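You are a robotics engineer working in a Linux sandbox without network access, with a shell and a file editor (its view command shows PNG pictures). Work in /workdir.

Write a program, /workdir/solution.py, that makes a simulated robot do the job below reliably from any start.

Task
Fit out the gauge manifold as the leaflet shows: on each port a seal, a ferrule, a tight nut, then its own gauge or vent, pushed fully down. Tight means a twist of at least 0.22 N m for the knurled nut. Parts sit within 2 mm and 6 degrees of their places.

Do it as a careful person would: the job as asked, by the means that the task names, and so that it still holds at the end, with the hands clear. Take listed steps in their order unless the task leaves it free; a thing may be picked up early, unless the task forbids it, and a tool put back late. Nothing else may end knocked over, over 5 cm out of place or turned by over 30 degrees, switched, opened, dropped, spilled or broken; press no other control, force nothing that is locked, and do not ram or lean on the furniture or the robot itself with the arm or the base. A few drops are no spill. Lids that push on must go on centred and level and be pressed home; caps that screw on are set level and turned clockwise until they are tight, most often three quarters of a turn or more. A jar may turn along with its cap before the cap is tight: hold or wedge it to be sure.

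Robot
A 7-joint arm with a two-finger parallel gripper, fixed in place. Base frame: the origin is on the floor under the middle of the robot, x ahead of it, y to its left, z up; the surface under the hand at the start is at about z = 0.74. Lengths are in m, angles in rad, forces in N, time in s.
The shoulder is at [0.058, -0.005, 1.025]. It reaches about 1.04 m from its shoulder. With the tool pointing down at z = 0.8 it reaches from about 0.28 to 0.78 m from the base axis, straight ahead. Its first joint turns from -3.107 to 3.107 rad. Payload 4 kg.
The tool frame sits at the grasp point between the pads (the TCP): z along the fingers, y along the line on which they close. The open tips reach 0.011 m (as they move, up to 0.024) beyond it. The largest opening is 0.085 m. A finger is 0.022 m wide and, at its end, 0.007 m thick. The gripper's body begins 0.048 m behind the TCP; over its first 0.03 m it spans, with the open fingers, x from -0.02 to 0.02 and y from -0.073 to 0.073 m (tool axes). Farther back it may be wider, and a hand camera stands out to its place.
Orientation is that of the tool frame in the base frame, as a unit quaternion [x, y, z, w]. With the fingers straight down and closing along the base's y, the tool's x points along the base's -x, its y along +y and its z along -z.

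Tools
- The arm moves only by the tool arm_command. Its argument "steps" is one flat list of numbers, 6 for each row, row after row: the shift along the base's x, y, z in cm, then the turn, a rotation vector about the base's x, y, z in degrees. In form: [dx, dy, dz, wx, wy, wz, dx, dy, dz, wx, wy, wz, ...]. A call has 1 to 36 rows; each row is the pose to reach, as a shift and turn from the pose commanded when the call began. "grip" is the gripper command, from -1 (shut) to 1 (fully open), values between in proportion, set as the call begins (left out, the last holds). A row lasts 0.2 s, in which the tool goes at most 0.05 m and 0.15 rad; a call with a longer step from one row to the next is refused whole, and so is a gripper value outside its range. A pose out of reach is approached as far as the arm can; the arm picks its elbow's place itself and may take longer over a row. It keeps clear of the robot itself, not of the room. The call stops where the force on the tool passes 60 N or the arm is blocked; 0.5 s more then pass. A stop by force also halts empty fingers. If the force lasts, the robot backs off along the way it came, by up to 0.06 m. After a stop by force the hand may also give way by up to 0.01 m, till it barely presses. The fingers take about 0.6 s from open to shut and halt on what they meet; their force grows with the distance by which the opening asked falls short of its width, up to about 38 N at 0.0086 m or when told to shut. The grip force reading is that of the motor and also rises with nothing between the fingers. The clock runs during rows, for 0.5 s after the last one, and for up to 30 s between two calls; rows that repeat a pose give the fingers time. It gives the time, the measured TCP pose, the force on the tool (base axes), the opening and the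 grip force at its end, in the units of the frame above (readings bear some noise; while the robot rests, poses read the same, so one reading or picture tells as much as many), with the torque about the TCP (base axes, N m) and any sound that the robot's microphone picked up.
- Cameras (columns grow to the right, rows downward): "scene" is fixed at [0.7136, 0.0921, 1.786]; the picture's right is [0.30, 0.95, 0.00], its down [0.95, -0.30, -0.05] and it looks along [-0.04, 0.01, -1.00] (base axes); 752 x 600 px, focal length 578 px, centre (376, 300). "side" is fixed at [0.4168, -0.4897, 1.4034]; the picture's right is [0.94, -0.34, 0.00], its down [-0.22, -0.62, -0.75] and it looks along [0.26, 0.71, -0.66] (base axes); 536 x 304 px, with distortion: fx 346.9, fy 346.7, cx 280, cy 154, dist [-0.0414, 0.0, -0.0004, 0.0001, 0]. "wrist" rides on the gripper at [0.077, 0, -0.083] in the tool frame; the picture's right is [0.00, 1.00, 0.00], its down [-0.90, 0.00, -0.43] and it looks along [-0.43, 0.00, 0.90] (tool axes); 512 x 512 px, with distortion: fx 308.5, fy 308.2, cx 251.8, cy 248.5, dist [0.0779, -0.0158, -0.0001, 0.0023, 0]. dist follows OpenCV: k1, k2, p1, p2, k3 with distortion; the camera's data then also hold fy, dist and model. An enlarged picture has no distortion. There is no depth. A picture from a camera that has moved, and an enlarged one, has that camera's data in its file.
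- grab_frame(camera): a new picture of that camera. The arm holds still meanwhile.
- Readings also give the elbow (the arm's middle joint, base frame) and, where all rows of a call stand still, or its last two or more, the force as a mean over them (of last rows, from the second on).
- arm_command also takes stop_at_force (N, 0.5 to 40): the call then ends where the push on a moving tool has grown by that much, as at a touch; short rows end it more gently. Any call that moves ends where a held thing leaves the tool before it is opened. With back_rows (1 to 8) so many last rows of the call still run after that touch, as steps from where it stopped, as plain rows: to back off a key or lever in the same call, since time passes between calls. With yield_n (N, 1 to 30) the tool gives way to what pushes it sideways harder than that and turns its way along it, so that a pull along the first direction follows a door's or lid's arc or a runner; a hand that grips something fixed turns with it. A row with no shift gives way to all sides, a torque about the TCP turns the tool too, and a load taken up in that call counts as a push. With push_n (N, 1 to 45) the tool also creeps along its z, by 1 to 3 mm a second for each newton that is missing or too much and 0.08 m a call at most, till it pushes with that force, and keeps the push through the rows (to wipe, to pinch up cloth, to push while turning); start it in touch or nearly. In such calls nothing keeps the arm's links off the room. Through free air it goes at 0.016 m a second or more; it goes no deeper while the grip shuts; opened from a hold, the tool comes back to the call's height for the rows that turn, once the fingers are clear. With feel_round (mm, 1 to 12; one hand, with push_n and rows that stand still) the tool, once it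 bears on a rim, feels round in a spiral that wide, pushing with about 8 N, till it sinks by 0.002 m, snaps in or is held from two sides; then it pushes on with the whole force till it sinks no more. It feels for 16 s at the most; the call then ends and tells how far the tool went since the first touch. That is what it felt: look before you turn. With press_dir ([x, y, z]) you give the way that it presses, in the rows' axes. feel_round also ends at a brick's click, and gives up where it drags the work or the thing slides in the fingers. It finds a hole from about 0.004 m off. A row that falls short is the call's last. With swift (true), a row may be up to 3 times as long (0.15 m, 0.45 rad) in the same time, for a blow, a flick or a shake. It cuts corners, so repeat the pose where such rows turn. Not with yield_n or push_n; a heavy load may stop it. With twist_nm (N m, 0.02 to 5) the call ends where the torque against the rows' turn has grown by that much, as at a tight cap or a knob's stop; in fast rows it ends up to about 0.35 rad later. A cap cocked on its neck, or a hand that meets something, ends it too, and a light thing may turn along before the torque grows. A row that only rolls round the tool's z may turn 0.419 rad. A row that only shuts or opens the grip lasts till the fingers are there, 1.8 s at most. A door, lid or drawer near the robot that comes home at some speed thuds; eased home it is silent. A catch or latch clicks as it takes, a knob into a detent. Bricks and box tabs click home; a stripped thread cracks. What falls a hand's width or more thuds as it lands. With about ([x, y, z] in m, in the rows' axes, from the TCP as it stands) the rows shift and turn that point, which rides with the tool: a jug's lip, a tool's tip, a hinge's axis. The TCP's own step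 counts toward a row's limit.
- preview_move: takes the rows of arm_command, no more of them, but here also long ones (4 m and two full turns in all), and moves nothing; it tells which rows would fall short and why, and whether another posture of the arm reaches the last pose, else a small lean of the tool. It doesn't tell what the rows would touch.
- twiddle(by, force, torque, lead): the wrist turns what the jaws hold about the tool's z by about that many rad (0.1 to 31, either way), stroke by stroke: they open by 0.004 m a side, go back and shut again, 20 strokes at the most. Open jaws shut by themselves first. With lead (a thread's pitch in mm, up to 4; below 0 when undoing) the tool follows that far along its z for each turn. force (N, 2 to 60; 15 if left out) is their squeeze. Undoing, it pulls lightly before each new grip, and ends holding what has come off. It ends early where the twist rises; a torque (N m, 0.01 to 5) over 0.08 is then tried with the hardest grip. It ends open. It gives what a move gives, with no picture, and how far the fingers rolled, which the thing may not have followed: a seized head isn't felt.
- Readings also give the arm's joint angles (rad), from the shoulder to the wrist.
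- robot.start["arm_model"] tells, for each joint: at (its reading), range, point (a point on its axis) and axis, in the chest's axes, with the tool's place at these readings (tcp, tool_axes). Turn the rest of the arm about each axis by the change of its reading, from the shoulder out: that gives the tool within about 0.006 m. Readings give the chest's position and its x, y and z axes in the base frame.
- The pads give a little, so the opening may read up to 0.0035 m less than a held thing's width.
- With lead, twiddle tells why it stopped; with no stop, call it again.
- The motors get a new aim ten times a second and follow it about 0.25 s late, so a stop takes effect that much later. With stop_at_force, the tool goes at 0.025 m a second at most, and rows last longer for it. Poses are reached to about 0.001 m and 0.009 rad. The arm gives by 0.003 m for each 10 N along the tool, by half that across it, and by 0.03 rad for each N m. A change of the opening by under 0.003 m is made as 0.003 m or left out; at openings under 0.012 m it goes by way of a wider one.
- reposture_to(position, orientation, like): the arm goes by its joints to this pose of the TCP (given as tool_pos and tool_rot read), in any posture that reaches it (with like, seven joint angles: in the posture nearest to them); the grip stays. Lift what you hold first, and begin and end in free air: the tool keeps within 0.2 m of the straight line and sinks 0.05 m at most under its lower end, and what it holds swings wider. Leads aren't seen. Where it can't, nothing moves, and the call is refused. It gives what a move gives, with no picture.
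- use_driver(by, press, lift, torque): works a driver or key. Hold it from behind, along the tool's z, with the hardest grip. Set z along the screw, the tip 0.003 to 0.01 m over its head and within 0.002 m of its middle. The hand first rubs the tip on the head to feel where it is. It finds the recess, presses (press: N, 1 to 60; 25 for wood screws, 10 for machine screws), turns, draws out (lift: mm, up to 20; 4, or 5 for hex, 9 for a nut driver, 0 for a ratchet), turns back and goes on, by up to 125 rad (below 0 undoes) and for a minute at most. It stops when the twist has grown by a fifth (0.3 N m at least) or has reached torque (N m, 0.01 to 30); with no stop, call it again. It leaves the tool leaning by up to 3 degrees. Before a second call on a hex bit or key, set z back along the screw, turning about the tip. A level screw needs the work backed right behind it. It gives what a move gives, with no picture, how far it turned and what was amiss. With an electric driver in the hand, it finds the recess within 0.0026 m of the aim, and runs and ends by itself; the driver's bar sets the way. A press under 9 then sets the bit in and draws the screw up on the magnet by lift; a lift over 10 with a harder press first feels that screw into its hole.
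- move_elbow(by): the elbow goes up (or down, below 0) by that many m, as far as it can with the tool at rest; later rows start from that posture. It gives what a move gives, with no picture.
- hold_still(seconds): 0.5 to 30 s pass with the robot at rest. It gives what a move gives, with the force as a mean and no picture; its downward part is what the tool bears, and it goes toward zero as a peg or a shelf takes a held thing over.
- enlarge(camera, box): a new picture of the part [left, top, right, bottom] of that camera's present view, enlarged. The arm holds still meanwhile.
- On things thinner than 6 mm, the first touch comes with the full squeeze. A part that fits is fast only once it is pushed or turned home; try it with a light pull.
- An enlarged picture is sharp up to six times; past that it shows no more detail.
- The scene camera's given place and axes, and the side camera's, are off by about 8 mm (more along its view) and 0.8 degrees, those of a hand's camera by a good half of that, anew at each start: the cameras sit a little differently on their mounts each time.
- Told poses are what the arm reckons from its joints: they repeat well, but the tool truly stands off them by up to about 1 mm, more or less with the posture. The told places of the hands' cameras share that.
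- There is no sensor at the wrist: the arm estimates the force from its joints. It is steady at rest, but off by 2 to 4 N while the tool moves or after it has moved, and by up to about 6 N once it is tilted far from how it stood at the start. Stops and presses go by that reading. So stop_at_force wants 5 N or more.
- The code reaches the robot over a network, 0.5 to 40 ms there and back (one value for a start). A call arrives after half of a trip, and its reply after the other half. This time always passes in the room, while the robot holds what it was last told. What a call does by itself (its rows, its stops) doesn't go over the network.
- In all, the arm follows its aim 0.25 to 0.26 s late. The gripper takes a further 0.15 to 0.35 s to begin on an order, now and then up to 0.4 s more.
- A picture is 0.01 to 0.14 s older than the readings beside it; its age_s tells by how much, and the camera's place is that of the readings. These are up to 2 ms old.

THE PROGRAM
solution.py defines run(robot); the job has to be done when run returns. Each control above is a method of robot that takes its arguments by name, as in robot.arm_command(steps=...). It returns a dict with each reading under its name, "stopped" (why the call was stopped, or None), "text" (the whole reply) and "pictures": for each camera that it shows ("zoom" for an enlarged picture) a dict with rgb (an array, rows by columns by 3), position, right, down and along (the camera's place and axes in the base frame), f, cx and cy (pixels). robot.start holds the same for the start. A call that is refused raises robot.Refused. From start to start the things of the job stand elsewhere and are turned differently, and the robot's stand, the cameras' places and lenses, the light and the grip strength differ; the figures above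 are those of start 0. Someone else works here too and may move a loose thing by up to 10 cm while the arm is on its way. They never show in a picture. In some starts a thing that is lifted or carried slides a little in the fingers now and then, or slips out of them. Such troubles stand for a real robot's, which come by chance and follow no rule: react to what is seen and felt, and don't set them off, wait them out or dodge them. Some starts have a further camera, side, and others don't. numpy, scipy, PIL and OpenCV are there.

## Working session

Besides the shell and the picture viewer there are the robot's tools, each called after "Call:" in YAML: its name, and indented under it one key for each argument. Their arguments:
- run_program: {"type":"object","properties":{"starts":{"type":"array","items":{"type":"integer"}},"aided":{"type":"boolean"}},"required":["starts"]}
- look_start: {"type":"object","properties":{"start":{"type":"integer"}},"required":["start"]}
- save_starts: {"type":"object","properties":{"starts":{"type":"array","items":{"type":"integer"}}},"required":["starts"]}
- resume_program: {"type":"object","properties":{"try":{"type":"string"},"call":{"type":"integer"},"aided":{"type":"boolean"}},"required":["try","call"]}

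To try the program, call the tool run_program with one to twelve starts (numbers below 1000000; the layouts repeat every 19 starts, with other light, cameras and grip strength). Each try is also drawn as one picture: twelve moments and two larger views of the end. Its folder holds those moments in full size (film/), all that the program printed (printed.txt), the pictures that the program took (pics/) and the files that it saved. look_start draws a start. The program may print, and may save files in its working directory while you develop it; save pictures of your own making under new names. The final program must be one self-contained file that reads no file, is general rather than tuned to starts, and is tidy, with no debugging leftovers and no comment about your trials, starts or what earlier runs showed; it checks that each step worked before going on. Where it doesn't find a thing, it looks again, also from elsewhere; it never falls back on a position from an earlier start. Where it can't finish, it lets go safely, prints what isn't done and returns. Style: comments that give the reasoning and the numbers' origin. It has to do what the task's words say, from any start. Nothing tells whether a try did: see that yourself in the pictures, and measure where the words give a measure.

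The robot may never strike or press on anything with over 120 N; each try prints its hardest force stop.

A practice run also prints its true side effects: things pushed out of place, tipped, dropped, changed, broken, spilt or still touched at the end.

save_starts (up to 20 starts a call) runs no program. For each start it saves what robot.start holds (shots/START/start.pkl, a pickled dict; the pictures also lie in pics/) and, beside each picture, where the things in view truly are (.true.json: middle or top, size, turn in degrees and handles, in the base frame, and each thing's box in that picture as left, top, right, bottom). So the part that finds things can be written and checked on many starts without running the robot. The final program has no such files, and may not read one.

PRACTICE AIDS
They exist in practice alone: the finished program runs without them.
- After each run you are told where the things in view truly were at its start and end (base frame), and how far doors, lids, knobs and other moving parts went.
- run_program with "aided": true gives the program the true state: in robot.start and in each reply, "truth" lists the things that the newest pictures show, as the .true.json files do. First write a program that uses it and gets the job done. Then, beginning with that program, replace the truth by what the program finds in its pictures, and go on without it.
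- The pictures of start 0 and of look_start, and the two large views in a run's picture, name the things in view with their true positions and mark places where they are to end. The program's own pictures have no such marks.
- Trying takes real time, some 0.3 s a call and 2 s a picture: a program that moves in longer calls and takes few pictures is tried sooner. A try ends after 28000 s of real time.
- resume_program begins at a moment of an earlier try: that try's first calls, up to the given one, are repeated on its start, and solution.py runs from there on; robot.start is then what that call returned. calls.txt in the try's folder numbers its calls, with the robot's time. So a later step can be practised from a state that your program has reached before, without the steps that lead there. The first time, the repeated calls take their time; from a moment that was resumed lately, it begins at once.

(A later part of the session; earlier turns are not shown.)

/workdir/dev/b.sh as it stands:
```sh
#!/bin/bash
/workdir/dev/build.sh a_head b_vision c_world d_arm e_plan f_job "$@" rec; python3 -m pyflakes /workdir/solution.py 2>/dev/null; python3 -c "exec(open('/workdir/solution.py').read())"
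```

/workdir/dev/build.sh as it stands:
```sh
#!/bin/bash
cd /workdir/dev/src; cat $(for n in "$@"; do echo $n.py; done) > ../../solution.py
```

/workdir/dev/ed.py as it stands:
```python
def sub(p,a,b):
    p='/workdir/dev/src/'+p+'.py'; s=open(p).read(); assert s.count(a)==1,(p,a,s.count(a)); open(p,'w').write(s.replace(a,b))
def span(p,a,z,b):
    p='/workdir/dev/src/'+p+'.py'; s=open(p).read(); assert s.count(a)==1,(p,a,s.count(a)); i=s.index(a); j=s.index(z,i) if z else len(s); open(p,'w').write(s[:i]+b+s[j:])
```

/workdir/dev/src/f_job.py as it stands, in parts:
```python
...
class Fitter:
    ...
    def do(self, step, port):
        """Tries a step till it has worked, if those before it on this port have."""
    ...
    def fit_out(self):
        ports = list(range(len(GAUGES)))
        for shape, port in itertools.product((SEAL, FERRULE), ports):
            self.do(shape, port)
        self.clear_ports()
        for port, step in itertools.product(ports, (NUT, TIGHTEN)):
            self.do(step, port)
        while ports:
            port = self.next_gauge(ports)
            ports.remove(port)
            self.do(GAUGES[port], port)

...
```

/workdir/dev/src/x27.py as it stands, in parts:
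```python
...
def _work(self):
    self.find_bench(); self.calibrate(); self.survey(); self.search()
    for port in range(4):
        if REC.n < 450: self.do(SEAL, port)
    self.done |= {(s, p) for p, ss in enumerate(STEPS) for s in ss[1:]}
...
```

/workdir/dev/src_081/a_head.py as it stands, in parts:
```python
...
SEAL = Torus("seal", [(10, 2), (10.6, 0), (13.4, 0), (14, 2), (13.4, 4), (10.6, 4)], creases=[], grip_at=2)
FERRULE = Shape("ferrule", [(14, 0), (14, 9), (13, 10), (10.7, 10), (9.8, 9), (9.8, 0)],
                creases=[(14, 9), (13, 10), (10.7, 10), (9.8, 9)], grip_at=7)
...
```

```bash
cd /workdir && cat dev/src/a_head.py; sed -n '/^def find_on_port/,/^def [a-z_]*(/p' dev/src/b_vision.py; grep -n "^def \|^class " dev/src/b_vision.py
```

```text
"""Fits out the gauge manifold: a seal, a ferrule, a tight nut and a gauge on each of four ports.

The steps follow the leaflet: all seals, all ferrules, all nuts, then the gauges. The hand camera
is first calibrated on the ports, which are bolted down. From then on each wide picture updates a
list of the loose things, and each grasp is chosen against that list for reach and clearance. A
part is measured on the table, again in the fingers, and last in its place.

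Lengths are in m and angles in rad; the tables of shapes are in mm.
"""
import itertools
from contextlib import suppress
from copy import copy
from dataclasses import dataclass, replace
from functools import cached_property

import cv2
import numpy as np
from scipy.optimize import least_squares
from scipy.spatial.transform import Rotation

MM = 0.001
DEG = np.pi / 180
EAST, NORTH, UP = np.eye(3)


class Trouble(Exception):
    """A step did not work; the caller looks again and tries anew."""


class NoRoom(Trouble):
    """No grasp fits; something has to be set aside first."""


class Lost(Trouble):
    """A part is nowhere to be seen."""


# ---------------------------------------------------------------------------------- geometry

def unit(v):
    return v / np.linalg.norm(v, axis=-1, keepdims=True)


def wrap(angle):
    return (angle + np.pi) % (2 * np.pi) - np.pi


def heading(v):
    return np.arctan2(v[..., 1], v[..., 0])


def gap(a, b):
    """Distance as seen from above."""
    return np.linalg.norm((a - b)[..., :2], axis=-1)


def turn(rotvec):
    return Rotation.from_rotvec(rotvec).as_matrix()


def lattice(*axes):
    """All combinations of the given values, one to a row."""
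    return np.stack(np.meshgrid(*axes, indexing="ij"), -1).reshape(-1, len(axes)).astype(float)


def circle(radius, z=0.0, n=48):
    a = np.arange(n) * 2 * np.pi / n
    return np.stack([radius * np.cos(a), radius * np.sin(a), np.full(n, z)], 1)


@dataclass(eq=False)
class Pose:
    """A frame: its origin, and its axes as the columns of R."""
    p: np.ndarray
    R: np.ndarray

    @staticmethod
    def level(p, yaw=0.0):
        return Pose(np.array(p, float), turn(UP * yaw))

    @property
    def axis(self):
        return self.R[:, 2]

    @property
    def yaw(self):
        return heading(self.R[:, 0])

    def __call__(self, local):
        return np.asarray(local) @ self.R.T + self.p

    def __mul__(self, inner):
        return Pose(self(inner.p), self.R @ inner.R)

    def local(self, points):
        return (np.asarray(points) - self.p) @ self.R

    def inverse(self):
        return Pose(self.local(np.zeros(3)), self.R.T)

    def shifted(self, by):
        return Pose(self.p + by, self.R)

    def turned(self, rotvec, pivot):
        R = turn(rotvec)
        return Pose(R @ (self.p - pivot) + pivot, R @ self.R)


# ------------------------------------------------------------------------------------ shapes
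# All sizes were measured in enlarged pictures of the calibrated hand camera.

MAT, WHITE, DARK, YELLOW, RED, BLUE, GREEN, OTHER, STEEL, BRASS = range(10)
SHINE = {STEEL: WHITE, BRASS: YELLOW}   # bare metal has a colour only where it mirrors the ceiling


class Shape:
    """A turned part. Its outline runs up the outside and, for a ring, down the inside, as
    (radius, height over the foot) and, for a gauge, the finish of the stretch that follows."""

    def __init__(self, name, outline, creases, grip_at=0.0):
        self.name = name
        self.outline = np.array([row[:2] for row in outline]) * MM
        self.finishes = [row[-1] for row in outline]
        self.creases = np.array(creases) * MM   # the circles that show as edges
        self.radius, self.height = self.outline.max(0)
        self.grip_at = grip_at * MM             # the height at which the pads bear
        # The section on a 0.25 mm raster, shrunk so that no surface hides itself.
        section = np.zeros((480, 128), np.uint8)
        cv2.fillPoly(section, [np.round(self.outline / (0.25 * MM) + [0, 8]).astype(np.int32)], 1)
        self.section = cv2.erode(section, np.ones((3, 3), np.uint8))

    def hides(self, points, eye):
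        """Which points, given in the part's frame, it hides from an eye in that frame."""
        walk = points[:, None] + unit(eye - points)[:, None] * np.geomspace(MM, 0.11, 40)[:, None]
        r = np.clip(np.hypot(walk[..., 0], walk[..., 1]) / (0.25 * MM) + 0.5, 0, 127).astype(int)
        z = np.clip(walk[..., 2] / (0.25 * MM) + 8.5, 0, 479).astype(int)
        return self.section[z, r].any(1)

    def stretches(self):
        return zip(self.outline, self.outline[1:], self.finishes)

    def edges(self, eye):
        """Points on the visible creases and long flanks, and the way the edge runs at each."""
        points = [circle(r, z, 72) for r, z in self.creases]
        ways = [np.cross(UP, ring) for ring in points]
        for (r0, z0), (r1, z1), _ in self.stretches():
            if r0 == r1 and z1 - z0 > 10 * MM and np.hypot(*eye[:2]) > 1.3 * r0:
                spread = np.arccos(r0 / np.hypot(*eye[:2]))
                for a in heading(eye) + np.array([-spread, spread]):
                    points.append(lattice([r0 * np.cos(a)], [r0 * np.sin(a)], np.arange(z0, z1, MM)))
                    ways.append(np.tile(UP, (len(points[-1]), 1)))
        points, ways = np.vstack(points), unit(np.vstack(ways))
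        seen = ~self.hides(points, eye)
        return points[seen], ways[seen]


class Torus(Shape):
    """A ring of round cord: its edges are its outline, which depends on the eye."""

    def edges(self, eye):
        cord = self.height / 2
        core = circle(self.radius - cord, cord, 72)
        ways = unit(np.cross(UP, core))
        out = cord * unit(np.cross(ways, eye - core))
        return np.vstack([core + out, core - out]), np.vstack([ways, ways])


SEAL = Torus("seal", [(10, 2), (10.6, 0), (13.4, 0), (14, 2), (13.4, 4), (10.6, 4)], creases=[], grip_at=2)
FERRULE = Shape("ferrule", [(14, 0), (14, 9), (13, 10), (10.7, 10), (9.8, 9), (9.8, 0)],
                creases=[(14, 9), (13, 10), (10.7, 10), (9.8, 9)], grip_at=7)
NUT = Shape("nut", [(20.5, 0), (20.5, 17), (19.7, 18), (11.3, 18), (10, 17), (10, 14), (17, 14), (17, 0)],
            creases=[(20.5, 17), (19.7, 18), (11.3, 18), (10, 17)], grip_at=9)
UPENDED_NUT = Shape("upended nut", [(20.5, 0), (20.5, 17), (19.7, 18), (18, 18), (17, 17), (17, 4), (10, 4), (10, 0)],
                    creases=[(20.5, 17), (19.7, 18), (18, 18), (17, 17), (10, 4)])
PORT = Shape("port", [(15, 0), (15, 9), (16.8, 11), (16.8, 19.3), (16.2, 20), (15, 20), (14.2, 19.3),
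                      (14.2, 12.8), (10.6, 12.8), (9.9, 12), (9.9, 0)],
             creases=[(16.8, 19.3), (16.2, 20), (15, 20), (14.2, 19.3), (10.6, 12.8)])

STEM = [(0, 0, OTHER), (9.5, 0, STEEL), (9.5, 42, OTHER)]
VENT = Shape("vent fitting",
             STEM + [(13, 42, BRASS), (13, 70, BRASS), (4.5, 70, OTHER), (4.5, 76, YELLOW),
                     (17.2, 76, YELLOW), (17.2, 90, YELLOW), (15, 92, YELLOW), (0, 92, YELLOW)],
             creases=[(9.5, 0), (13, 42), (13, 70), (17.2, 76), (17, 90), (15, 92)], grip_at=83)
COLD_CATHODE = Shape("cold cathode gauge",
                     STEM + [(17, 42, STEEL), (17, 50, BLUE), (25, 50, BLUE), (25, 94, BLUE),
                             (23, 96, BLUE), (7, 96, STEEL), (7, 110, STEEL), (0, 110, STEEL)],
                     creases=[(9.5, 0), (25, 50), (25, 94), (23, 96), (7, 110)], grip_at=78)
THERMOCOUPLE = Shape("thermocouple gauge",
                     STEM + [(15.8, 42, GREEN), (15.8, 84, GREEN), (14.8, 84, DARK), (14.8, 93, DARK),
                             (14, 94, DARK), (3.8, 94, DARK), (3.8, 105, DARK), (0, 105, DARK)],
                     creases=[(9.5, 0), (15.8, 42), (15.8, 84), (14.8, 93), (14, 94), (3.8, 105)], grip_at=70)
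THERMAL = Shape("thermal gauge",
                STEM + [(13, 42, STEEL), (13, 50, RED), (20, 50, RED), (20, 97, RED), (17, 100, RED),
                        (6, 100, DARK), (6, 108, DARK), (0, 108, DARK)],
                creases=[(9.5, 0), (20, 50), (20, 97), (17, 100), (6, 108)], grip_at=80)

RINGS = (SEAL, FERRULE, NUT)
# In the leaflet's order from the yellow end cap: VENT, HIGH VAC, FORELINE, ROUGH.
GAUGES = (VENT, COLD_CATHODE, THERMOCOUPLE, THERMAL)
PAINT = {VENT: YELLOW, COLD_CATHODE: BLUE, THERMOCOUPLE: GREEN, THERMAL: RED}

# The manifold's frame lies on the table under the middle of its bar, x away from the end cap.
PORT_FEET = np.array([[x, 0, 56] for x in (-120, -40, 40, 120)]) * MM
BAR_TOP = 52 * MM
MAT_END, MAT_FRONT = 0.44, 0.26   # the mat, which lies under it, reaches this far along x and y
END_CAP = np.array([-176, 0, 50]) * MM
RIDGE_Y, RIDGE_TOP = 30 * MM, 15 * MM   # the seals lie on two ridges that run along their board's x
LEAFLET_SLOPE = np.array([0, np.sin(30 * DEG), np.cos(30 * DEG)])   # from its lower edge, x, up


@dataclass(eq=False)
class Thing:
    """A loose part; the origin of its pose is the middle of its foot."""
    shape: Shape
    pose: Pose
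    score: float = 0.0    # the best that it has matched in this place
    askew: bool = False   # a ring that may not lie flat, or the right way up, as its pose says
    steep: bool = False   # such a ring on its side; then its faces look along the y of its pose

    @property
    def middle(self):
        return self.pose(UP * self.shape.height / 2)

    @property
    def upright(self):
        return self.pose.axis[2] > 0.7

def find_on_port(view, shape, home):
    """The pose of such a part on the port, at or near `home`, or None. The rims of a port pass for
    a part's edges, so its colour has to show first; a nut is known by hiding the brass."""
    if shape in GAUGES:   # one that has caught on the seal stands 14 mm high
        pose, score = fit_gauge(view, shape, home.shifted(UP * 7 * MM), 2 * MM, 3)
        log('colour', score) #DEV
        return fit_shape(view, shape, pose, sideways(0.8 * MM, 4) + [slide(UP, 2 * MM, 4)])[0] if score > 0.5 else None
    if shape is NUT:
        pose, score = fit_shape(view, shape, home, sideways(0.6 * MM, 14))
        brass = view.share(YELLOW, pose(circle(12.5 * MM, NUT.height))).mean()
        return pose if score > CLEAR and brass < 0.2 else None
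    if shape is SEAL:   # black against the steel rim: all round the ledge and not in the bore, if it lies flat
        green, middle = view.even[..., 1], home(UP * SEAL.grip_at)
        rim = np.median(view.sample(green, middle + circle(15.6 * MM, 5 * MM)))
        ledge, bore = (view.sample(green, middle + circle(r * MM)) < 0.45 * rim for r in (12, 7.5))
        log('seal', ledge.mean(), bore.mean()) #DEV
        if ledge.mean() > 0.95 and bore.mean() < 0.05:
            return home
        return home.shifted(UP * 6 * MM) if ledge.mean() + bore.mean() > 0.1 else None
    rings = find_rings(view, shape, home.p[2], home.p, 0.016, 0.6)
    return fit_shape(view, shape, Pose.level(rings[0][1]), sideways(0.4 * MM, 4))[0] if rings else None
9:class View:
100:def best_fit(score, points, pose, pivot, ways, finest=1 / 8):
127:def slide(direction, step, count):
131:def swing(axis, step, count):
135:def fit_colours(views, pattern, pose, pivot, ways):
147:def fit_edges(view, edges, pose, pivot, ways):
167:def fit_shape(view, shape, pose, ways, stretch=1.0):
175:def sight_lines(view, point):
182:def sideways(step, count):
186:def frame_points(half_x, half_y, z, step=8):
192:def on_leaflet(points):
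212:def on_table(step, count, turn_step, turn_count):
216:def find_manifold(view, table):
225:def find_square(views, look, near):
231:def fit_ridges(view, board):
240:def follow_square(view, look, pose):
251:def find_leaflet(views, near):
255:def ring_contrast(view, shape):
266:def find_rings(view, shape, foot_z, around, reach, least):
295:def gauge_look(shape, pose, camera):
325:def resting(shape, middle, table, lying_towards=None):
335:def fit_gauge(view, shape, pose, step, count):
340:def find_gauge(view, shape, table, allowed):
358:def upended(view, pose):
365:def ring_patches(view, shape):
382:def find_on_port(view, shape, home):
```

```bash
cd /workdir && ls; ls runs* | tail -5; cat dev/lg.sh; ls -d */093* */*093* 2>/dev/null | head -20
```

```text
dev
pics
runs
shots
solution.py
start0
v
093_start236
093_start237
093_start238
093_start239
093_start240
#!/bin/bash
# lg.sh RUN a b [width]
awk -v a=$2 -v b=$3 '{n=substr($1,2,length($1)-2)+0; if(n>=a&&n<=b) print}' /workdir/runs/$1/log.txt | grep -v "\] travel\|\] things\|\] stroke" | cut -c1-${4:-200}
runs/093_start233
runs/093_start233
runs/093_start234
runs/093_start234
runs/093_start235
runs/093_start235
runs/093_start236
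runs/093_start236
runs/093_start237
runs/093_start237
runs/093_start238
runs/093_start238
runs/093_start239
runs/093_start239
runs/093_start240
runs/093_start240
```

```bash
cd /workdir && ls runs/093_start233 | grep -v "^[pd][0-9]" ; cat runs/093_start233/printed.txt; dev/lg.sh 093_start233 0 2000 | grep -v "\] descend\|measure\|\] hold\|\] port\|\] off" | tail -70; cat dev/pm2.py
```

```text
calls.txt
film
film.png
fits.pkl
log.txt
pics
printed.txt
rec.pkl
solution.py
state_0041.txt
state_0059.txt
state_0077.txt
state_0095.txt
Port 4, seal: test drop
Port 4, seal: not in its place
Port 4, seal: there is no room to take the fallen seal
Port 4, seal: there is no room to take the fallen seal
Port 4, seal: there is no room to take the fallen seal
Not done on port 4 from the end cap: seal
calls 200 wall 475
[59] inspect seal [0. 0. 0.]
[59] ===== seal 1
[59] plan seal [ 0.6838 -0.0211  0.7578] tilt 0 higher 0 room 9.568 25.57 cost 0.21
[61] plan seal [ 0.685  -0.0211  0.7578] tilt 0 higher 0 room 9.568 25.57 cost 0.1399
[66] grip 0.0169 2.7 [0.8 2.  1.1]
[77] seal 1 0
[77] inspect seal [0. 0. 0.]
[77] ===== seal 2
[77] plan seal [ 0.63   -0.0449  0.7578] tilt 0 higher 0 room 9.568 25.57 cost 0.2375
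[79] plan seal [ 0.63   -0.0449  0.7578] tilt 0 higher 0 room 9.568 25.57 cost 0.1437
[84] grip 0.0185 1.9 [ 1.2 -0.6  1. ]
[95] seal 1 0
[95] inspect seal [0. 0. 0.]
[95] ===== seal 3
[95] plan seal [0.6613 0.0339 0.7578] tilt 0 higher 0 room 9.568 25.57 cost 1.014
[97] plan seal [0.6613 0.0339 0.7578] tilt 0 higher 0 room 9.568 25.57 cost 0.8868
[102] grip 0.0185 2 [ 0.3 -0.5  2.9]
[104] TEST DROP seal 0.7507 [0.6603 0.2914 0.8983]
[107] TROUBLE test drop
[112] seal 0 0
[112] inspect seal None
[145] strays seal []
[145] strays seal []
[145] strays seal [(array([0.7763, 0.3016, 0.7408]), -91, np.True_)]
[145] strays seal [(array([0.776 , 0.3012, 0.7408]), -91, np.True_)]
[145] strays seal []
[145] strays seal []
[152] strays seal []
[152] strays seal []
[152] strays seal []
[152] strays seal []
[152] strays seal []
[152] strays seal []
[159] strays seal []
[159] strays seal []
[159] strays seal []
[159] strays seal []
[159] strays seal []
[159] strays seal []
[166] strays seal []
[166] strays seal []
[166] strays seal []
[166] strays seal []
[166] strays seal []
[166] strays seal []
[173] strays seal []
[173] strays seal []
[173] strays seal []
[173] strays seal []
[173] strays seal []
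[173] strays seal []
[180] strays seal []
[180] strays seal []
[180] strays seal []
[180] strays seal []
[180] strays seal []
[180] strays seal []
[187] strays seal []
[187] strays seal []
[187] strays seal [(array([0.7768, 0.3024, 0.7408]), -91, np.True_)]
[187] strays seal []
[187] strays seal []
[187] strays seal []
[187] search [] [('seal', array([0.7768, 0.3024, 0.7428]))]
[189] strays seal [(array([0.7779, 0.3015, 0.7408]), -91, np.True_)]
[189] TROUBLE there is no room to take the fallen seal
[193] strays seal [(array([0.7782, 0.3018, 0.7408]), -91, np.True_)]
[193] TROUBLE there is no room to take the fallen seal
[197] strays seal [(array([0.778 , 0.3014, 0.7408]), -91, np.True_)]
[197] TROUBLE there is no room to take the fallen seal
import sys,cv2,numpy as np,glob
ims=[]
for a in sys.argv[1:]:
    run,ns=a.split(':')
    for n in ns.split(','):
        n=int(n); fs=sorted(glob.glob(f'/workdir/runs/{run}/p*_zoom.jpg')); have={int(f.split('/')[-1][1:].split('_')[0]):f for f in fs}
        if not have:
            calls=[int(l.split()[0]) for l in open(f'/workdir/runs/{run}/calls.txt') if 'enlarge' in l]
            have=dict(zip(calls,sorted(glob.glob(f'/workdir/runs/{run}/pics/*_zoom.png'),key=lambda f:int(f.split('/')[-1].split('_')[0]))))
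        m=max(k for k in have if k<=n)
        im=cv2.resize(cv2.imread(have[m]),(400,400)); cv2.putText(im,'%s:%d'%(run.split('start')[1],m),(8,26),0,0.8,(0,0,255),2); ims.append(im)
while len(ims)%4: ims.append(np.zeros_like(ims[0]))
cv2.imwrite('/workdir/v/a.png',np.vstack([np.hstack(ims[i:i+4]) for i in range(0,len(ims),4)]))
```

```bash
cd /workdir && python3 dev/pm2.py 093_start233:141,189,193,200 093_start238:77,95,130,200; cat runs/093_start238/printed.txt; dev/lg.sh 093_start238 0 2000 | grep -v "\] descend\|measure\|\] hold\|\] port\|\] off\|strays seal \[\]" | tail -50
```

```text
Port 4, seal: test drop
Port 4, seal: not in its place
Port 4, seal: there is no seal where one seemed to be
Port 4, seal: not in its place
Port 4, seal: there is no seal where one seemed to be
Port 4, seal: not in its place
Port 4, seal: no loose seal is to be seen
Port 4, seal: not in its place
Port 4, seal: no loose seal is to be seen
Port 4, seal: not in its place
Port 4, seal: there is no seal where one seemed to be
Port 4, seal: not in its place
Port 4, seal: no loose seal is to be seen
Not done on port 4 from the end cap: seal
calls 841 wall 801
[69] seal 1 0
[69] inspect seal [0. 0. 0.]
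[69] ===== seal 2
[69] plan seal [ 0.6733 -0.2665  0.7567] tilt 0 higher 0 room 9.568 25.57 cost 0.2613
[71] plan seal [ 0.6745 -0.2665  0.7567] tilt 0 higher 0 room 9.568 25.57 cost 0.1554
[76] grip 0.0183 2.2 [-0.5 -0.4 -0.2]
[87] seal 1 0
[87] inspect seal [0. 0. 0.]
[87] ===== seal 3
[87] plan seal [ 0.6158 -0.2803  0.7567] tilt 0 higher 0 room 9.568 25.57 cost 0.2923
[89] plan seal [ 0.6152 -0.2814  0.7567] tilt 0 higher 0 room 9.568 25.57 cost 0.1611
[94] grip 0.018 2.1 [-0.6 -1.8  0.6]
[96] TEST DROP seal 0.5953 [ 0.699  -0.0145  0.8946]
[99] TROUBLE test drop
[104] seal 0 0
[104] inspect seal None
[186] strays seal [(array([ 0.6406, -0.0295,  0.7479]), -70, np.True_)]
[221] search [] [('seal', array([ 0.6406, -0.0295,  0.7499]))]
[223] TROUBLE there is no seal where one seemed to be
[227] seal 0 0
[227] inspect seal None
[302] unwind [ 2.62 -1.15  1.92  0.46  0.76  1.59  0.96] [-0.3   1.02  0.    0.43 -0.36  1.55  1.2 ]
[311] strays seal [(array([ 0.6409, -0.0294,  0.7479]), -70, np.True_)]
[346] search [] [('seal', array([ 0.6409, -0.0294,  0.7499]))]
[348] TROUBLE there is no seal where one seemed to be
[352] seal 0 0
[352] inspect seal None
[434] strays seal [(array([ 0.6406, -0.0294,  0.7479]), -71, np.True_)]
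[434] strays seal [(array([ 0.6406, -0.029 ,  0.7479]), -72, np.True_)]
[469] search ['seal'] []
[469] TROUBLE no loose seal is to be seen
[473] seal 0 0
[473] inspect seal None
[487] unwind [ 2.62 -1.16  1.83  0.46  0.83  1.6   0.94] [-0.3   1.02  0.    0.43 -0.36  1.55  1.2 ]
[557] strays seal [(array([ 0.6411, -0.0291,  0.7491]), -69, np.True_)]
[592] search ['seal'] []
[592] TROUBLE no loose seal is to be seen
[596] seal 0 0
[596] inspect seal None
[671] strays seal [(array([0.6357, 0.0332, 0.7397]), -57, np.True_)]
[671] unwind [ 2.61 -1.16  1.82  0.48  0.85  1.6   0.93] [-0.3   1.02  0.    0.44 -0.36  1.54  1.2 ]
[680] strays seal [(array([ 0.6404, -0.0291,  0.7479]), -71, np.True_)]
[680] strays seal [(array([ 0.6403, -0.0291,  0.7479]), -72, np.True_)]
[715] search [] [('seal', array([0.6357, 0.0332, 0.7417]))]
[717] TROUBLE there is no seal where one seemed to be
[721] seal 0 0
[721] inspect seal None
[803] strays seal [(array([ 0.6401, -0.0294,  0.7467]), -72, np.True_)]
[838] search ['seal'] []
[838] TROUBLE no loose seal is to be seen
```

View /workdir/v/a.png

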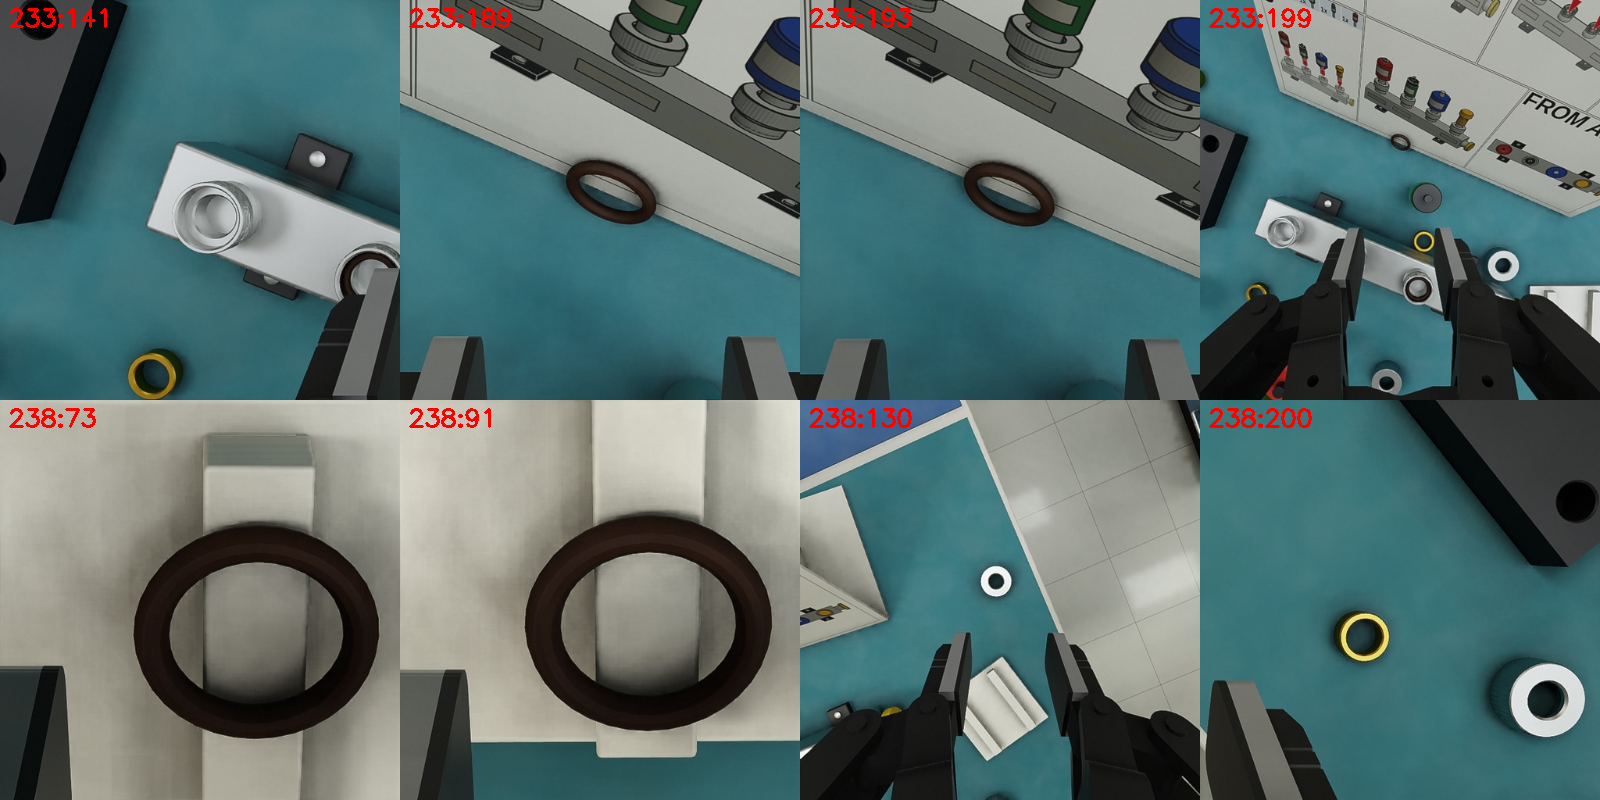

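```bash
cd /workdir && python3 - <<'E'
import sys; sys.path.insert(0,'dev')
from ed import *
sub('f_job','''        for shape, port in itertools.product((SEAL, FERRULE), ports):
            self.do(shape, port)
''','''        for port in reversed(ports):   # the farthest from their board first: no seal then passes over another
            self.do(SEAL, port)
        for port in ports:
            self.do(FERRULE, port)
''')
sub('x27','for port in range(4):','for port in range(4)[::-1]:')
sub('x13','for port in range(4):','for port in range(4)[::-1]:')
E
dev/b.sh x27
```

```text
(no output)
```

Call:
run_program:
  starts: [241,242,243,244,245,246,247,248]
  aided: true

```text
start 241: the program ran to its end; ended at 732 s after 677 calls; force stops 0; side effects: vm seal1 on the floor; picture: runs/094_start241/film.png
truly, at the start (base frame, m): rubber seal middle [0.734, -0.182, 0.757], turned -113.0 degrees; brass ferrule middle [0.585, 0.008, 0.745], turned -151.0 degrees; thermal gauge middle [0.589, 0.123, 0.794], turned 118.0 degrees; rubber seal middle [0.758, -0.127, 0.757], turned -113.0 degrees; brass ferrule middle [0.773, 0.216, 0.745], turned -120.0 degrees; thermocouple gauge middle [0.571, 0.254, 0.793], turned 16.0 degrees; rubber seal middle [0.679, -0.159, 0.757], turned -113.0 degrees; brass ferrule middle [0.526, 0.128, 0.745], turned -133.0 degrees; cold cathode gauge middle [0.776, 0.462, 0.795], turned -6.0 degrees; rubber seal middle [0.702, -0.104, 0.757], turned -113.0 degrees; brass ferrule middle [0.549, 0.479, 0.745], turned -141.0 degrees; vent fitting middle [0.576, 0.41, 0.786], turned 172.0 degrees; knurled nut middle [0.767, 0.321, 0.749], turned 138.0 degrees; knurled nut middle [0.771, 0.005, 0.749], turned -141.0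 degrees; knurled nut middle [0.56, -0.064, 0.749], turned -141.0 degrees; knurled nut middle [0.75, 0.11, 0.749], turned -48.0 degrees
truly, at the end (base frame, m): rubber seal middle [0.685, 0.2, 0.811], turned -55.0 degrees; brass ferrule middle [0.585, 0.008, 0.745], turned -151.0 degrees; thermal gauge middle [0.589, 0.123, 0.794], turned 118.0 degrees; rubber seal middle [-0.712, 0.163, 0.014], turned 180.0 degrees; brass ferrule middle [0.773, 0.216, 0.745], turned -120.0 degrees; thermocouple gauge middle [0.571, 0.254, 0.793], turned 16.0 degrees; rubber seal middle [0.685, 0.28, 0.811], turned -82.0 degrees; brass ferrule middle [0.526, 0.128, 0.745], turned -133.0 degrees; cold cathode gauge middle [0.776, 0.462, 0.795], turned -6.0 degrees; rubber seal middle [0.685, 0.12, 0.811], turned -136.0 degrees; brass ferrule middle [0.549, 0.479, 0.745], turned -141.0 degrees; vent fitting middle [0.576, 0.41, 0.786], turned 172.0 degrees; knurled nut middle [0.767, 0.321, 0.749], turned 138.0 degrees; knurled nut middle [0.771, 0.005, 0.749], turned -141.0 degrees; knurled nut middle [0.56, -0.064, 0.749], turned -141.0 degrees; knurled nut middle [0.747, 0.118, 0.749], turned -48.0 degrees
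Port 4, seal: test drop
Port 4, seal: test drop
Port 3, seal: test drop
Port 3, seal: not in its place
Port 1, seal: stopped in row 11: the held thing left the tool; the commanded pose is now the measured one
Port 1, seal: not in its place
Port 1, seal: no loose seal is to be seen
Port 1, seal: not in its place
Port 1, seal: there is no seal where one seemed to be
Port 1, seal: not in its place
Port 1, seal: no loose seal is to be seen
Port 1, seal: not in its place
Port 1, seal: no loose seal is to be seen
Not done on port 1 from the end cap: seal
calls 677 wall 913

start 242: the program ran to its end; ended at 186 s after 120 calls; force stops 0; side effects: none; picture: runs/094_start242/film.png
truly, at the start (base frame, m): rubber seal middle [0.627, -0.187, 0.757], turned -93.0 degrees; brass ferrule middle [0.568, 0.089, 0.745], turned 124.0 degrees; thermal gauge middle [0.545, 0.254, 0.794], turned -43.0 degrees; rubber seal middle [0.63, -0.127, 0.757], turned -93.0 degrees; brass ferrule middle [0.519, 0.056, 0.745], turned 5.0 degrees; thermocouple gauge middle [0.558, 0.423, 0.793], turned -57.0 degrees; rubber seal middle [0.567, -0.184, 0.757], turned -93.0 degrees; brass ferrule middle [0.581, 0.349, 0.745], turned -104.0 degrees; cold cathode gauge middle [0.749, 0.149, 0.795], turned -83.0 degrees; rubber seal middle [0.57, -0.124, 0.757], turned -93.0 degrees; brass ferrule middle [0.854, 0.237, 0.745], turned -164.0 degrees; vent fitting middle [0.639, 0.261, 0.786], turned 131.0 degrees; knurled nut middle [0.493, -0.151, 0.749], turned 15.0 degrees; knurled nut middle [0.47, -0.275, 0.749], turned 122.0 degrees; knurled nut middle [0.75, -0.144, 0.749], turned 36.0 degrees; knurled nut middle [0.561, -0.261, 0.749], turned -123.0 degrees
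truly, at the end (base frame, m): rubber seal middle [0.685, 0.019, 0.811], turned 54.0 degrees; brass ferrule middle [0.568, 0.089, 0.745], turned 124.0 degrees; thermal gauge middle [0.545, 0.254, 0.794], turned -43.0 degrees; rubber seal middle [0.685, 0.099, 0.811], turned -82.0 degrees; brass ferrule middle [0.519, 0.056, 0.745], turned 5.0 degrees; thermocouple gauge middle [0.558, 0.423, 0.793], turned -57.0 degrees; rubber seal middle [0.685, -0.06, 0.811], turned -90.0 degrees; brass ferrule middle [0.581, 0.349, 0.745], turned -104.0 degrees; cold cathode gauge middle [0.749, 0.149, 0.795], turned -83.0 degrees; rubber seal middle [0.685, 0.18, 0.811], turned -91.0 degrees; brass ferrule middle [0.854, 0.237, 0.745], turned -164.0 degrees; vent fitting middle [0.639, 0.261, 0.786], turned 131.0 degrees; knurled nut middle [0.493, -0.151, 0.749], turned 15.0 degrees; knurled nut middle [0.47, -0.275, 0.749], turned 122.0 degrees; knurled nut middle [0.75, -0.144, 0.749], turned 36.0 degrees; knurled nut middle [0.561, -0.261, 0.749], turned -123.0 degrees
Port 2, seal: test drop
calls 120 wall 220

start 243: the program ran to its end; ended at 540 s after 249 calls; force stops 0; side effects: none; picture: runs/094_start243/film.png
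truly, at the start (base frame, m): rubber seal middle [0.727, -0.2, 0.757], turned -99.0 degrees; brass ferrule middle [0.55, -0.07, 0.745], turned -33.0 degrees; thermal gauge middle [0.64, 0.527, 0.794], turned -82.0 degrees; rubber seal middle [0.736, -0.141, 0.757], turned -99.0 degrees; brass ferrule middle [0.563, 0.079, 0.745], turned -140.0 degrees; thermocouple gauge middle [0.576, 0.234, 0.793], turned -18.0 degrees; rubber seal middle [0.668, -0.191, 0.757], turned -99.0 degrees; brass ferrule middle [0.766, 0.221, 0.745], turned 42.0 degrees; cold cathode gauge middle [0.755, 0.302, 0.795], turned -104.0 degrees; rubber seal middle [0.677, -0.132, 0.757], turned -99.0 degrees; brass ferrule middle [0.483, 0.323, 0.745], turned -24.0 degrees; vent fitting middle [0.495, 0.424, 0.786], turned 6.0 degrees; knurled nut middle [0.461, -0.043, 0.749], turned 99.0 degrees; knurled nut middle [0.633, 0.099, 0.749], turned -66.0 degrees; knurled nut middle [0.553, -0.154, 0.749], turned 163.0 degrees; knurled nut middle [0.566, 0.001, 0.749], turned -30.0 degrees
truly, at the end (base frame, m): 
Port 4, seal: test drop
Port 4, seal: not in its place
Port 4, seal: the fallen seal can't be got at
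Port 4, seal: test drop
Port 4, seal: test drop
Not done on port 4 from the end cap: seal
calls 249 wall 666

start 244: the program ran to its end; ended at 490 s after 262 calls; force stops 0; side effects: none; picture: runs/094_start244/film.png
truly, at the start (base frame, m): rubber seal middle [0.665, -0.076, 0.757], turned -58.0 degrees; brass ferrule middle [0.416, 0.224, 0.745], turned 170.0 degrees; thermal gauge middle [0.473, 0.514, 0.794], turned -101.0 degrees; rubber seal middle [0.633, -0.025, 0.757], turned -58.0 degrees; brass ferrule middle [0.684, 0.231, 0.745], turned 63.0 degrees; thermocouple gauge middle [0.544, 0.392, 0.793], turned 31.0 degrees; rubber seal middle [0.614, -0.108, 0.757], turned -58.0 degrees; brass ferrule middle [0.572, 0.231, 0.745], turned 33.0 degrees; cold cathode gauge middle [0.531, 0.313, 0.795], turned 143.0 degrees; rubber seal middle [0.582, -0.057, 0.757], turned -58.0 degrees; brass ferrule middle [0.464, 0.267, 0.745], turned 166.0 degrees; vent fitting middle [0.591, 0.636, 0.786], turned -7.0 degrees; knurled nut middle [0.484, 0.087, 0.749], turned 70.0 degrees; knurled nut middle [0.549, 0.148, 0.749], turned -99.0 degrees; knurled nut middle [0.468, -0.142, 0.749], turned -74.0 degrees; knurled nut middle [0.501, -0.05, 0.749], turned 3.0 degrees
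truly, at the end (base frame, m): rubber seal middle [0.635, 0.17, 0.811], turned 5.0 degrees; brass ferrule middle [0.416, 0.224, 0.745], turned 170.0 degrees; thermal gauge middle [0.473, 0.514, 0.794], turned -101.0 degrees; rubber seal middle [0.635, 0.25, 0.811], turned -70.0 degrees; brass ferrule middle [0.684, 0.231, 0.745], turned 63.0 degrees; thermocouple gauge middle [0.544, 0.392, 0.793], turned 31.0 degrees; rubber seal middle [0.635, 0.33, 0.811], turned -61.0 degrees; brass ferrule middle [0.572, 0.231, 0.745], turned 33.0 degrees; cold cathode gauge middle [0.531, 0.313, 0.795], turned 143.0 degrees; rubber seal middle [0.635, 0.09, 0.811], turned 153.0 degrees; brass ferrule middle [0.464, 0.267, 0.745], turned 166.0 degrees; vent fitting middle [0.591, 0.636, 0.786], turned -7.0 degrees; knurled nut middle [0.484, 0.087, 0.749], turned 70.0 degrees; knurled nut middle [0.549, 0.148, 0.749], turned -99.0 degrees; knurled nut middle [0.468, -0.142, 0.749], turned -74.0 degrees; knurled nut middle [0.501, -0.05, 0.749], turned 3.0 degrees
Port 4, seal: test drop
Port 4, seal: test drop
Port 4, seal: not in its place
Port 4, seal: test drop
calls 262 wall 613

start 245: the program ran to its end; ended at 242 s after 154 calls; force stops 0; side effects: none; picture: runs/094_start245/film.png
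truly, at the start (base frame, m): rubber seal middle [0.617, -0.231, 0.757], turned -76.0 degrees; brass ferrule middle [0.533, 0.052, 0.745], turned -138.0 degrees; thermal gauge middle [0.483, 0.49, 0.794], turned 121.0 degrees; rubber seal middle [0.603, -0.173, 0.757], turned -76.0 degrees; brass ferrule middle [0.678, 0.031, 0.745], turned -115.0 degrees; thermocouple gauge middle [0.667, 0.264, 0.793], turned 170.0 degrees; rubber seal middle [0.559, -0.245, 0.757], turned -76.0 degrees; brass ferrule middle [0.651, 0.107, 0.745], turned -83.0 degrees; cold cathode gauge middle [0.386, 0.378, 0.795], turned 75.0 degrees; rubber seal middle [0.545, -0.187, 0.757], turned -76.0 degrees; brass ferrule middle [0.444, -0.05, 0.745], turned -47.0 degrees; vent fitting middle [0.442, 0.145, 0.786], turned -105.0 degrees; knurled nut middle [0.407, -0.122, 0.749], turned -1.0 degrees; knurled nut middle [0.675, 0.201, 0.749], turned 51.0 degrees; knurled nut middle [0.76, -0.244, 0.749], turned 58.0 degrees; knurled nut middle [0.502, -0.322, 0.749], turned 78.0 degrees
truly, at the end (base frame, m): rubber seal middle [0.585, -0.061, 0.811], turned -174.0 degrees; brass ferrule middle [0.533, 0.052, 0.745], turned -138.0 degrees; thermal gauge middle [0.483, 0.49, 0.794], turned 121.0 degrees; rubber seal middle [0.585, 0.1, 0.811], turned -76.0 degrees; brass ferrule middle [0.678, 0.031, 0.745], turned -115.0 degrees; thermocouple gauge middle [0.667, 0.264, 0.793], turned 170.0 degrees; rubber seal middle [0.585, 0.18, 0.811], turned -81.0 degrees; brass ferrule middle [0.651, 0.107, 0.745], turned -83.0 degrees; cold cathode gauge middle [0.386, 0.378, 0.795], turned 75.0 degrees; rubber seal middle [0.585, 0.02, 0.811], turned 51.0 degrees; brass ferrule middle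 [0.444, -0.05, 0.745], turned -47.0 degrees; vent fitting middle [0.442, 0.145, 0.786], turned -105.0 degrees; knurled nut middle [0.407, -0.122, 0.749], turned -1.0 degrees; knurled nut middle [0.675, 0.201, 0.749], turned 51.0 degrees; knurled nut middle [0.76, -0.244, 0.749], turned 58.0 degrees; knurled nut middle [0.502, -0.322, 0.749], turned 78.0 degrees
Port 4, seal: test drop
Port 4, seal: test drop
Port 4, seal: test drop
calls 154 wall 296

start 246: the program ran to its end; ended at 386 s after 215 calls; force stops 0; side effects: none; picture: runs/094_start246/film.png
truly, at the start (base frame, m): rubber seal middle [0.701, -0.187, 0.757], turned -102.0 degrees; brass ferrule middle [0.516, 0.282, 0.745], turned 55.0 degrees; thermal gauge middle [0.877, 0.398, 0.794], turned 172.0 degrees; rubber seal middle [0.713, -0.129, 0.757], turned -102.0 degrees; brass ferrule middle [0.473, 0.198, 0.745], turned 87.0 degrees; thermocouple gauge middle [0.717, 0.548, 0.793], turned -31.0 degrees; rubber seal middle [0.642, -0.175, 0.757], turned -102.0 degrees; brass ferrule middle [0.484, 0.392, 0.745], turned 139.0 degrees; cold cathode gauge middle [0.564, 0.197, 0.795], turned -106.0 degrees; rubber seal middle [0.655, -0.117, 0.757], turned -102.0 degrees; brass ferrule middle [0.805, 0.418, 0.745], turned 121.0 degrees; vent fitting middle [0.722, 0.137, 0.786], turned -58.0 degrees; knurled nut middle [0.579, 0.106, 0.749], turned 151.0 degrees; knurled nut middle [0.791, -0.284, 0.749], turned 143.0 degrees; knurled nut middle [0.567, -0.133, 0.749], turned 129.0 degrees; knurled nut middle [0.507, 0.058, 0.749], turned 46.0 degrees
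truly, at the end (base frame, m): rubber seal middle [0.685, 0.23, 0.811], turned -82.0 degrees; brass ferrule middle [0.516, 0.282, 0.745], turned 55.0 degrees; thermal gauge middle [0.877, 0.398, 0.794], turned 172.0 degrees; rubber seal middle [0.685, 0.069, 0.811], turned -175.0 degrees; brass ferrule middle [0.473, 0.198, 0.745], turned 87.0 degrees; thermocouple gauge middle [0.717, 0.548, 0.793], turned -31.0 degrees; rubber seal middle [0.685, -0.01, 0.811], turned -46.0 degrees; brass ferrule middle [0.484, 0.392, 0.745], turned 139.0 degrees; cold cathode gauge middle [0.564, 0.197, 0.795], turned -106.0 degrees; rubber seal middle [0.685, 0.15, 0.811], turned 85.0 degrees; brass ferrule middle [0.805, 0.418, 0.745], turned 121.0 degrees; vent fitting middle [0.486, -0.049, 0.786], turned -58.0 degrees; knurled nut middle [0.579, 0.106, 0.749], turned 151.0 degrees; knurled nut middle [0.791, -0.284, 0.749], turned 143.0 degrees; knurled nut middle [0.567, -0.133, 0.749], turned 129.0 degrees; knurled nut middle [0.507, 0.058, 0.749], turned 46.0 degrees
Port 4, seal: test drop
Port 4, seal: not in its place
Port 3, seal: test drop
Port 3, seal: test drop
Port 3, seal: stopped in row 6: the held thing left the tool; the commanded pose is now the measured one
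Port 2, seal: the fingers missed the seal
calls 215 wall 454

start 247: the program ran to its end; ended at 243 s after 149 calls; force stops 0; side effects: none; picture: runs/094_start247/film.png
truly, at the start (base frame, m): rubber seal middle [0.741, -0.128, 0.757], turned -98.0 degrees; brass ferrule middle [0.728, 0.135, 0.745], turned 113.0 degrees; thermal gauge middle [0.585, 0.206, 0.794], turned 79.0 degrees; rubber seal middle [0.749, -0.069, 0.757], turned -98.0 degrees; brass ferrule middle [0.511, 0.061, 0.745], turned -15.0 degrees; thermocouple gauge middle [0.634, 0.291, 0.793], turned 178.0 degrees; rubber seal middle [0.682, -0.12, 0.757], turned -98.0 degrees; brass ferrule middle [0.571, 0.437, 0.745], turned 134.0 degrees; cold cathode gauge middle [0.795, 0.562, 0.795], turned -150.0 degrees; rubber seal middle [0.69, -0.061, 0.757], turned -98.0 degrees; brass ferrule middle [0.554, 0.274, 0.745], turned 85.0 degrees; vent fitting middle [0.812, 0.394, 0.786], turned 4.0 degrees; knurled nut middle [0.581, 0.083, 0.749], turned 25.0 degrees; knurled nut middle [0.777, 0.028, 0.749], turned -146.0 degrees; knurled nut middle [0.786, 0.149, 0.749], turned -101.0 degrees; knurled nut middle [0.575, -0.137, 0.749], turned -13.0 degrees
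truly, at the end (base frame, m): rubber seal middle [0.685, 0.199, 0.811], turned -80.0 degrees; brass ferrule middle [0.728, 0.135, 0.745], turned 113.0 degrees; thermal gauge middle [0.585, 0.206, 0.794], turned 79.0 degrees; rubber seal middle [0.685, 0.279, 0.811], turned -82.0 degrees; brass ferrule middle [0.511, 0.061, 0.745], turned -15.0 degrees; thermocouple gauge middle [0.634, 0.291, 0.793], turned 178.0 degrees; rubber seal middle [0.685, 0.04, 0.811], turned 45.0 degrees; brass ferrule middle [0.571, 0.437, 0.745], turned 134.0 degrees; cold cathode gauge middle [0.795, 0.562, 0.795], turned -150.0 degrees; rubber seal middle [0.685, 0.12, 0.811], turned -45.0 degrees; brass ferrule middle [0.554, 0.274, 0.745], turned 85.0 degrees; vent fitting middle [0.812, 0.394, 0.786], turned 4.0 degrees; knurled nut middle [0.581, 0.083, 0.749], turned 25.0 degrees; knurled nut middle [0.485, -0.061, 0.749], turned -106.0 degrees; knurled nut middle [0.786, 0.149, 0.749], turned -101.0 degrees; knurled nut middle [0.575, -0.137, 0.749], turned -13.0 degrees
Port 3, seal: test drop
Port 2, seal: the seal has slipped out
calls 149 wall 306

start 248: the program ran to its end; ended at 212 s after 132 calls; force stops 0; side effects: none; picture: runs/094_start248/film.png
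truly, at the start (base frame, m): rubber seal middle [0.644, -0.122, 0.757], turned -124.0 degrees; brass ferrule middle [0.633, 0.076, 0.745], turned -145.0 degrees; thermal gauge middle [0.671, 0.284, 0.794], turned 43.0 degrees; rubber seal middle [0.678, -0.073, 0.757], turned -124.0 degrees; brass ferrule middle [0.687, 0.142, 0.745], turned -100.0 degrees; thermocouple gauge middle [0.766, 0.567, 0.793], turned 91.0 degrees; rubber seal middle [0.595, -0.089, 0.757], turned -124.0 degrees; brass ferrule middle [0.452, 0.607, 0.745], turned 88.0 degrees; cold cathode gauge middle [0.625, 0.462, 0.795], turned -105.0 degrees; rubber seal middle [0.629, -0.039, 0.757], turned -124.0 degrees; brass ferrule middle [0.418, 0.119, 0.745], turned -125.0 degrees; vent fitting middle [0.402, 0.415, 0.786], turned 146.0 degrees; knurled nut middle [0.473, 0.449, 0.749], turned -63.0 degrees; knurled nut middle [0.496, 0.269, 0.749], turned -69.0 degrees; knurled nut middle [0.459, -0.074, 0.749], turned -170.0 degrees; knurled nut middle [0.423, 0.013, 0.749], turned 77.0 degrees
truly, at the end (base frame, m): rubber seal middle [0.585, 0.14, 0.811], turned -173.0 degrees; brass ferrule middle [0.633, 0.076, 0.745], turned -145.0 degrees; thermal gauge middle [0.671, 0.284, 0.794], turned 43.0 degrees; rubber seal middle [0.585, 0.22, 0.811], turned -75.0 degrees; brass ferrule middle [0.687, 0.142, 0.745], turned -100.0 degrees; thermocouple gauge middle [0.766, 0.567, 0.793], turned 91.0 degrees; rubber seal middle [0.585, 0.3, 0.811], turned -116.0 degrees; brass ferrule middle [0.452, 0.607, 0.745], turned 88.0 degrees; cold cathode gauge middle [0.625, 0.462, 0.795], turned -105.0 degrees; rubber seal middle [0.585, 0.38, 0.811], turned -72.0 degrees; brass ferrule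 middle [0.418, 0.119, 0.745], turned -125.0 degrees; vent fitting middle [0.402, 0.415, 0.786], turned 146.0 degrees; knurled nut middle [0.473, 0.449, 0.749], turned -63.0 degrees; knurled nut middle [0.496, 0.269, 0.749], turned -69.0 degrees; knurled nut middle [0.459, -0.074, 0.749], turned -170.0 degrees; knurled nut middle [0.423, 0.013, 0.749], turned 77.0 degrees
Port 3, seal: test drop
Port 1, seal: test drop
calls 132 wall 256
```

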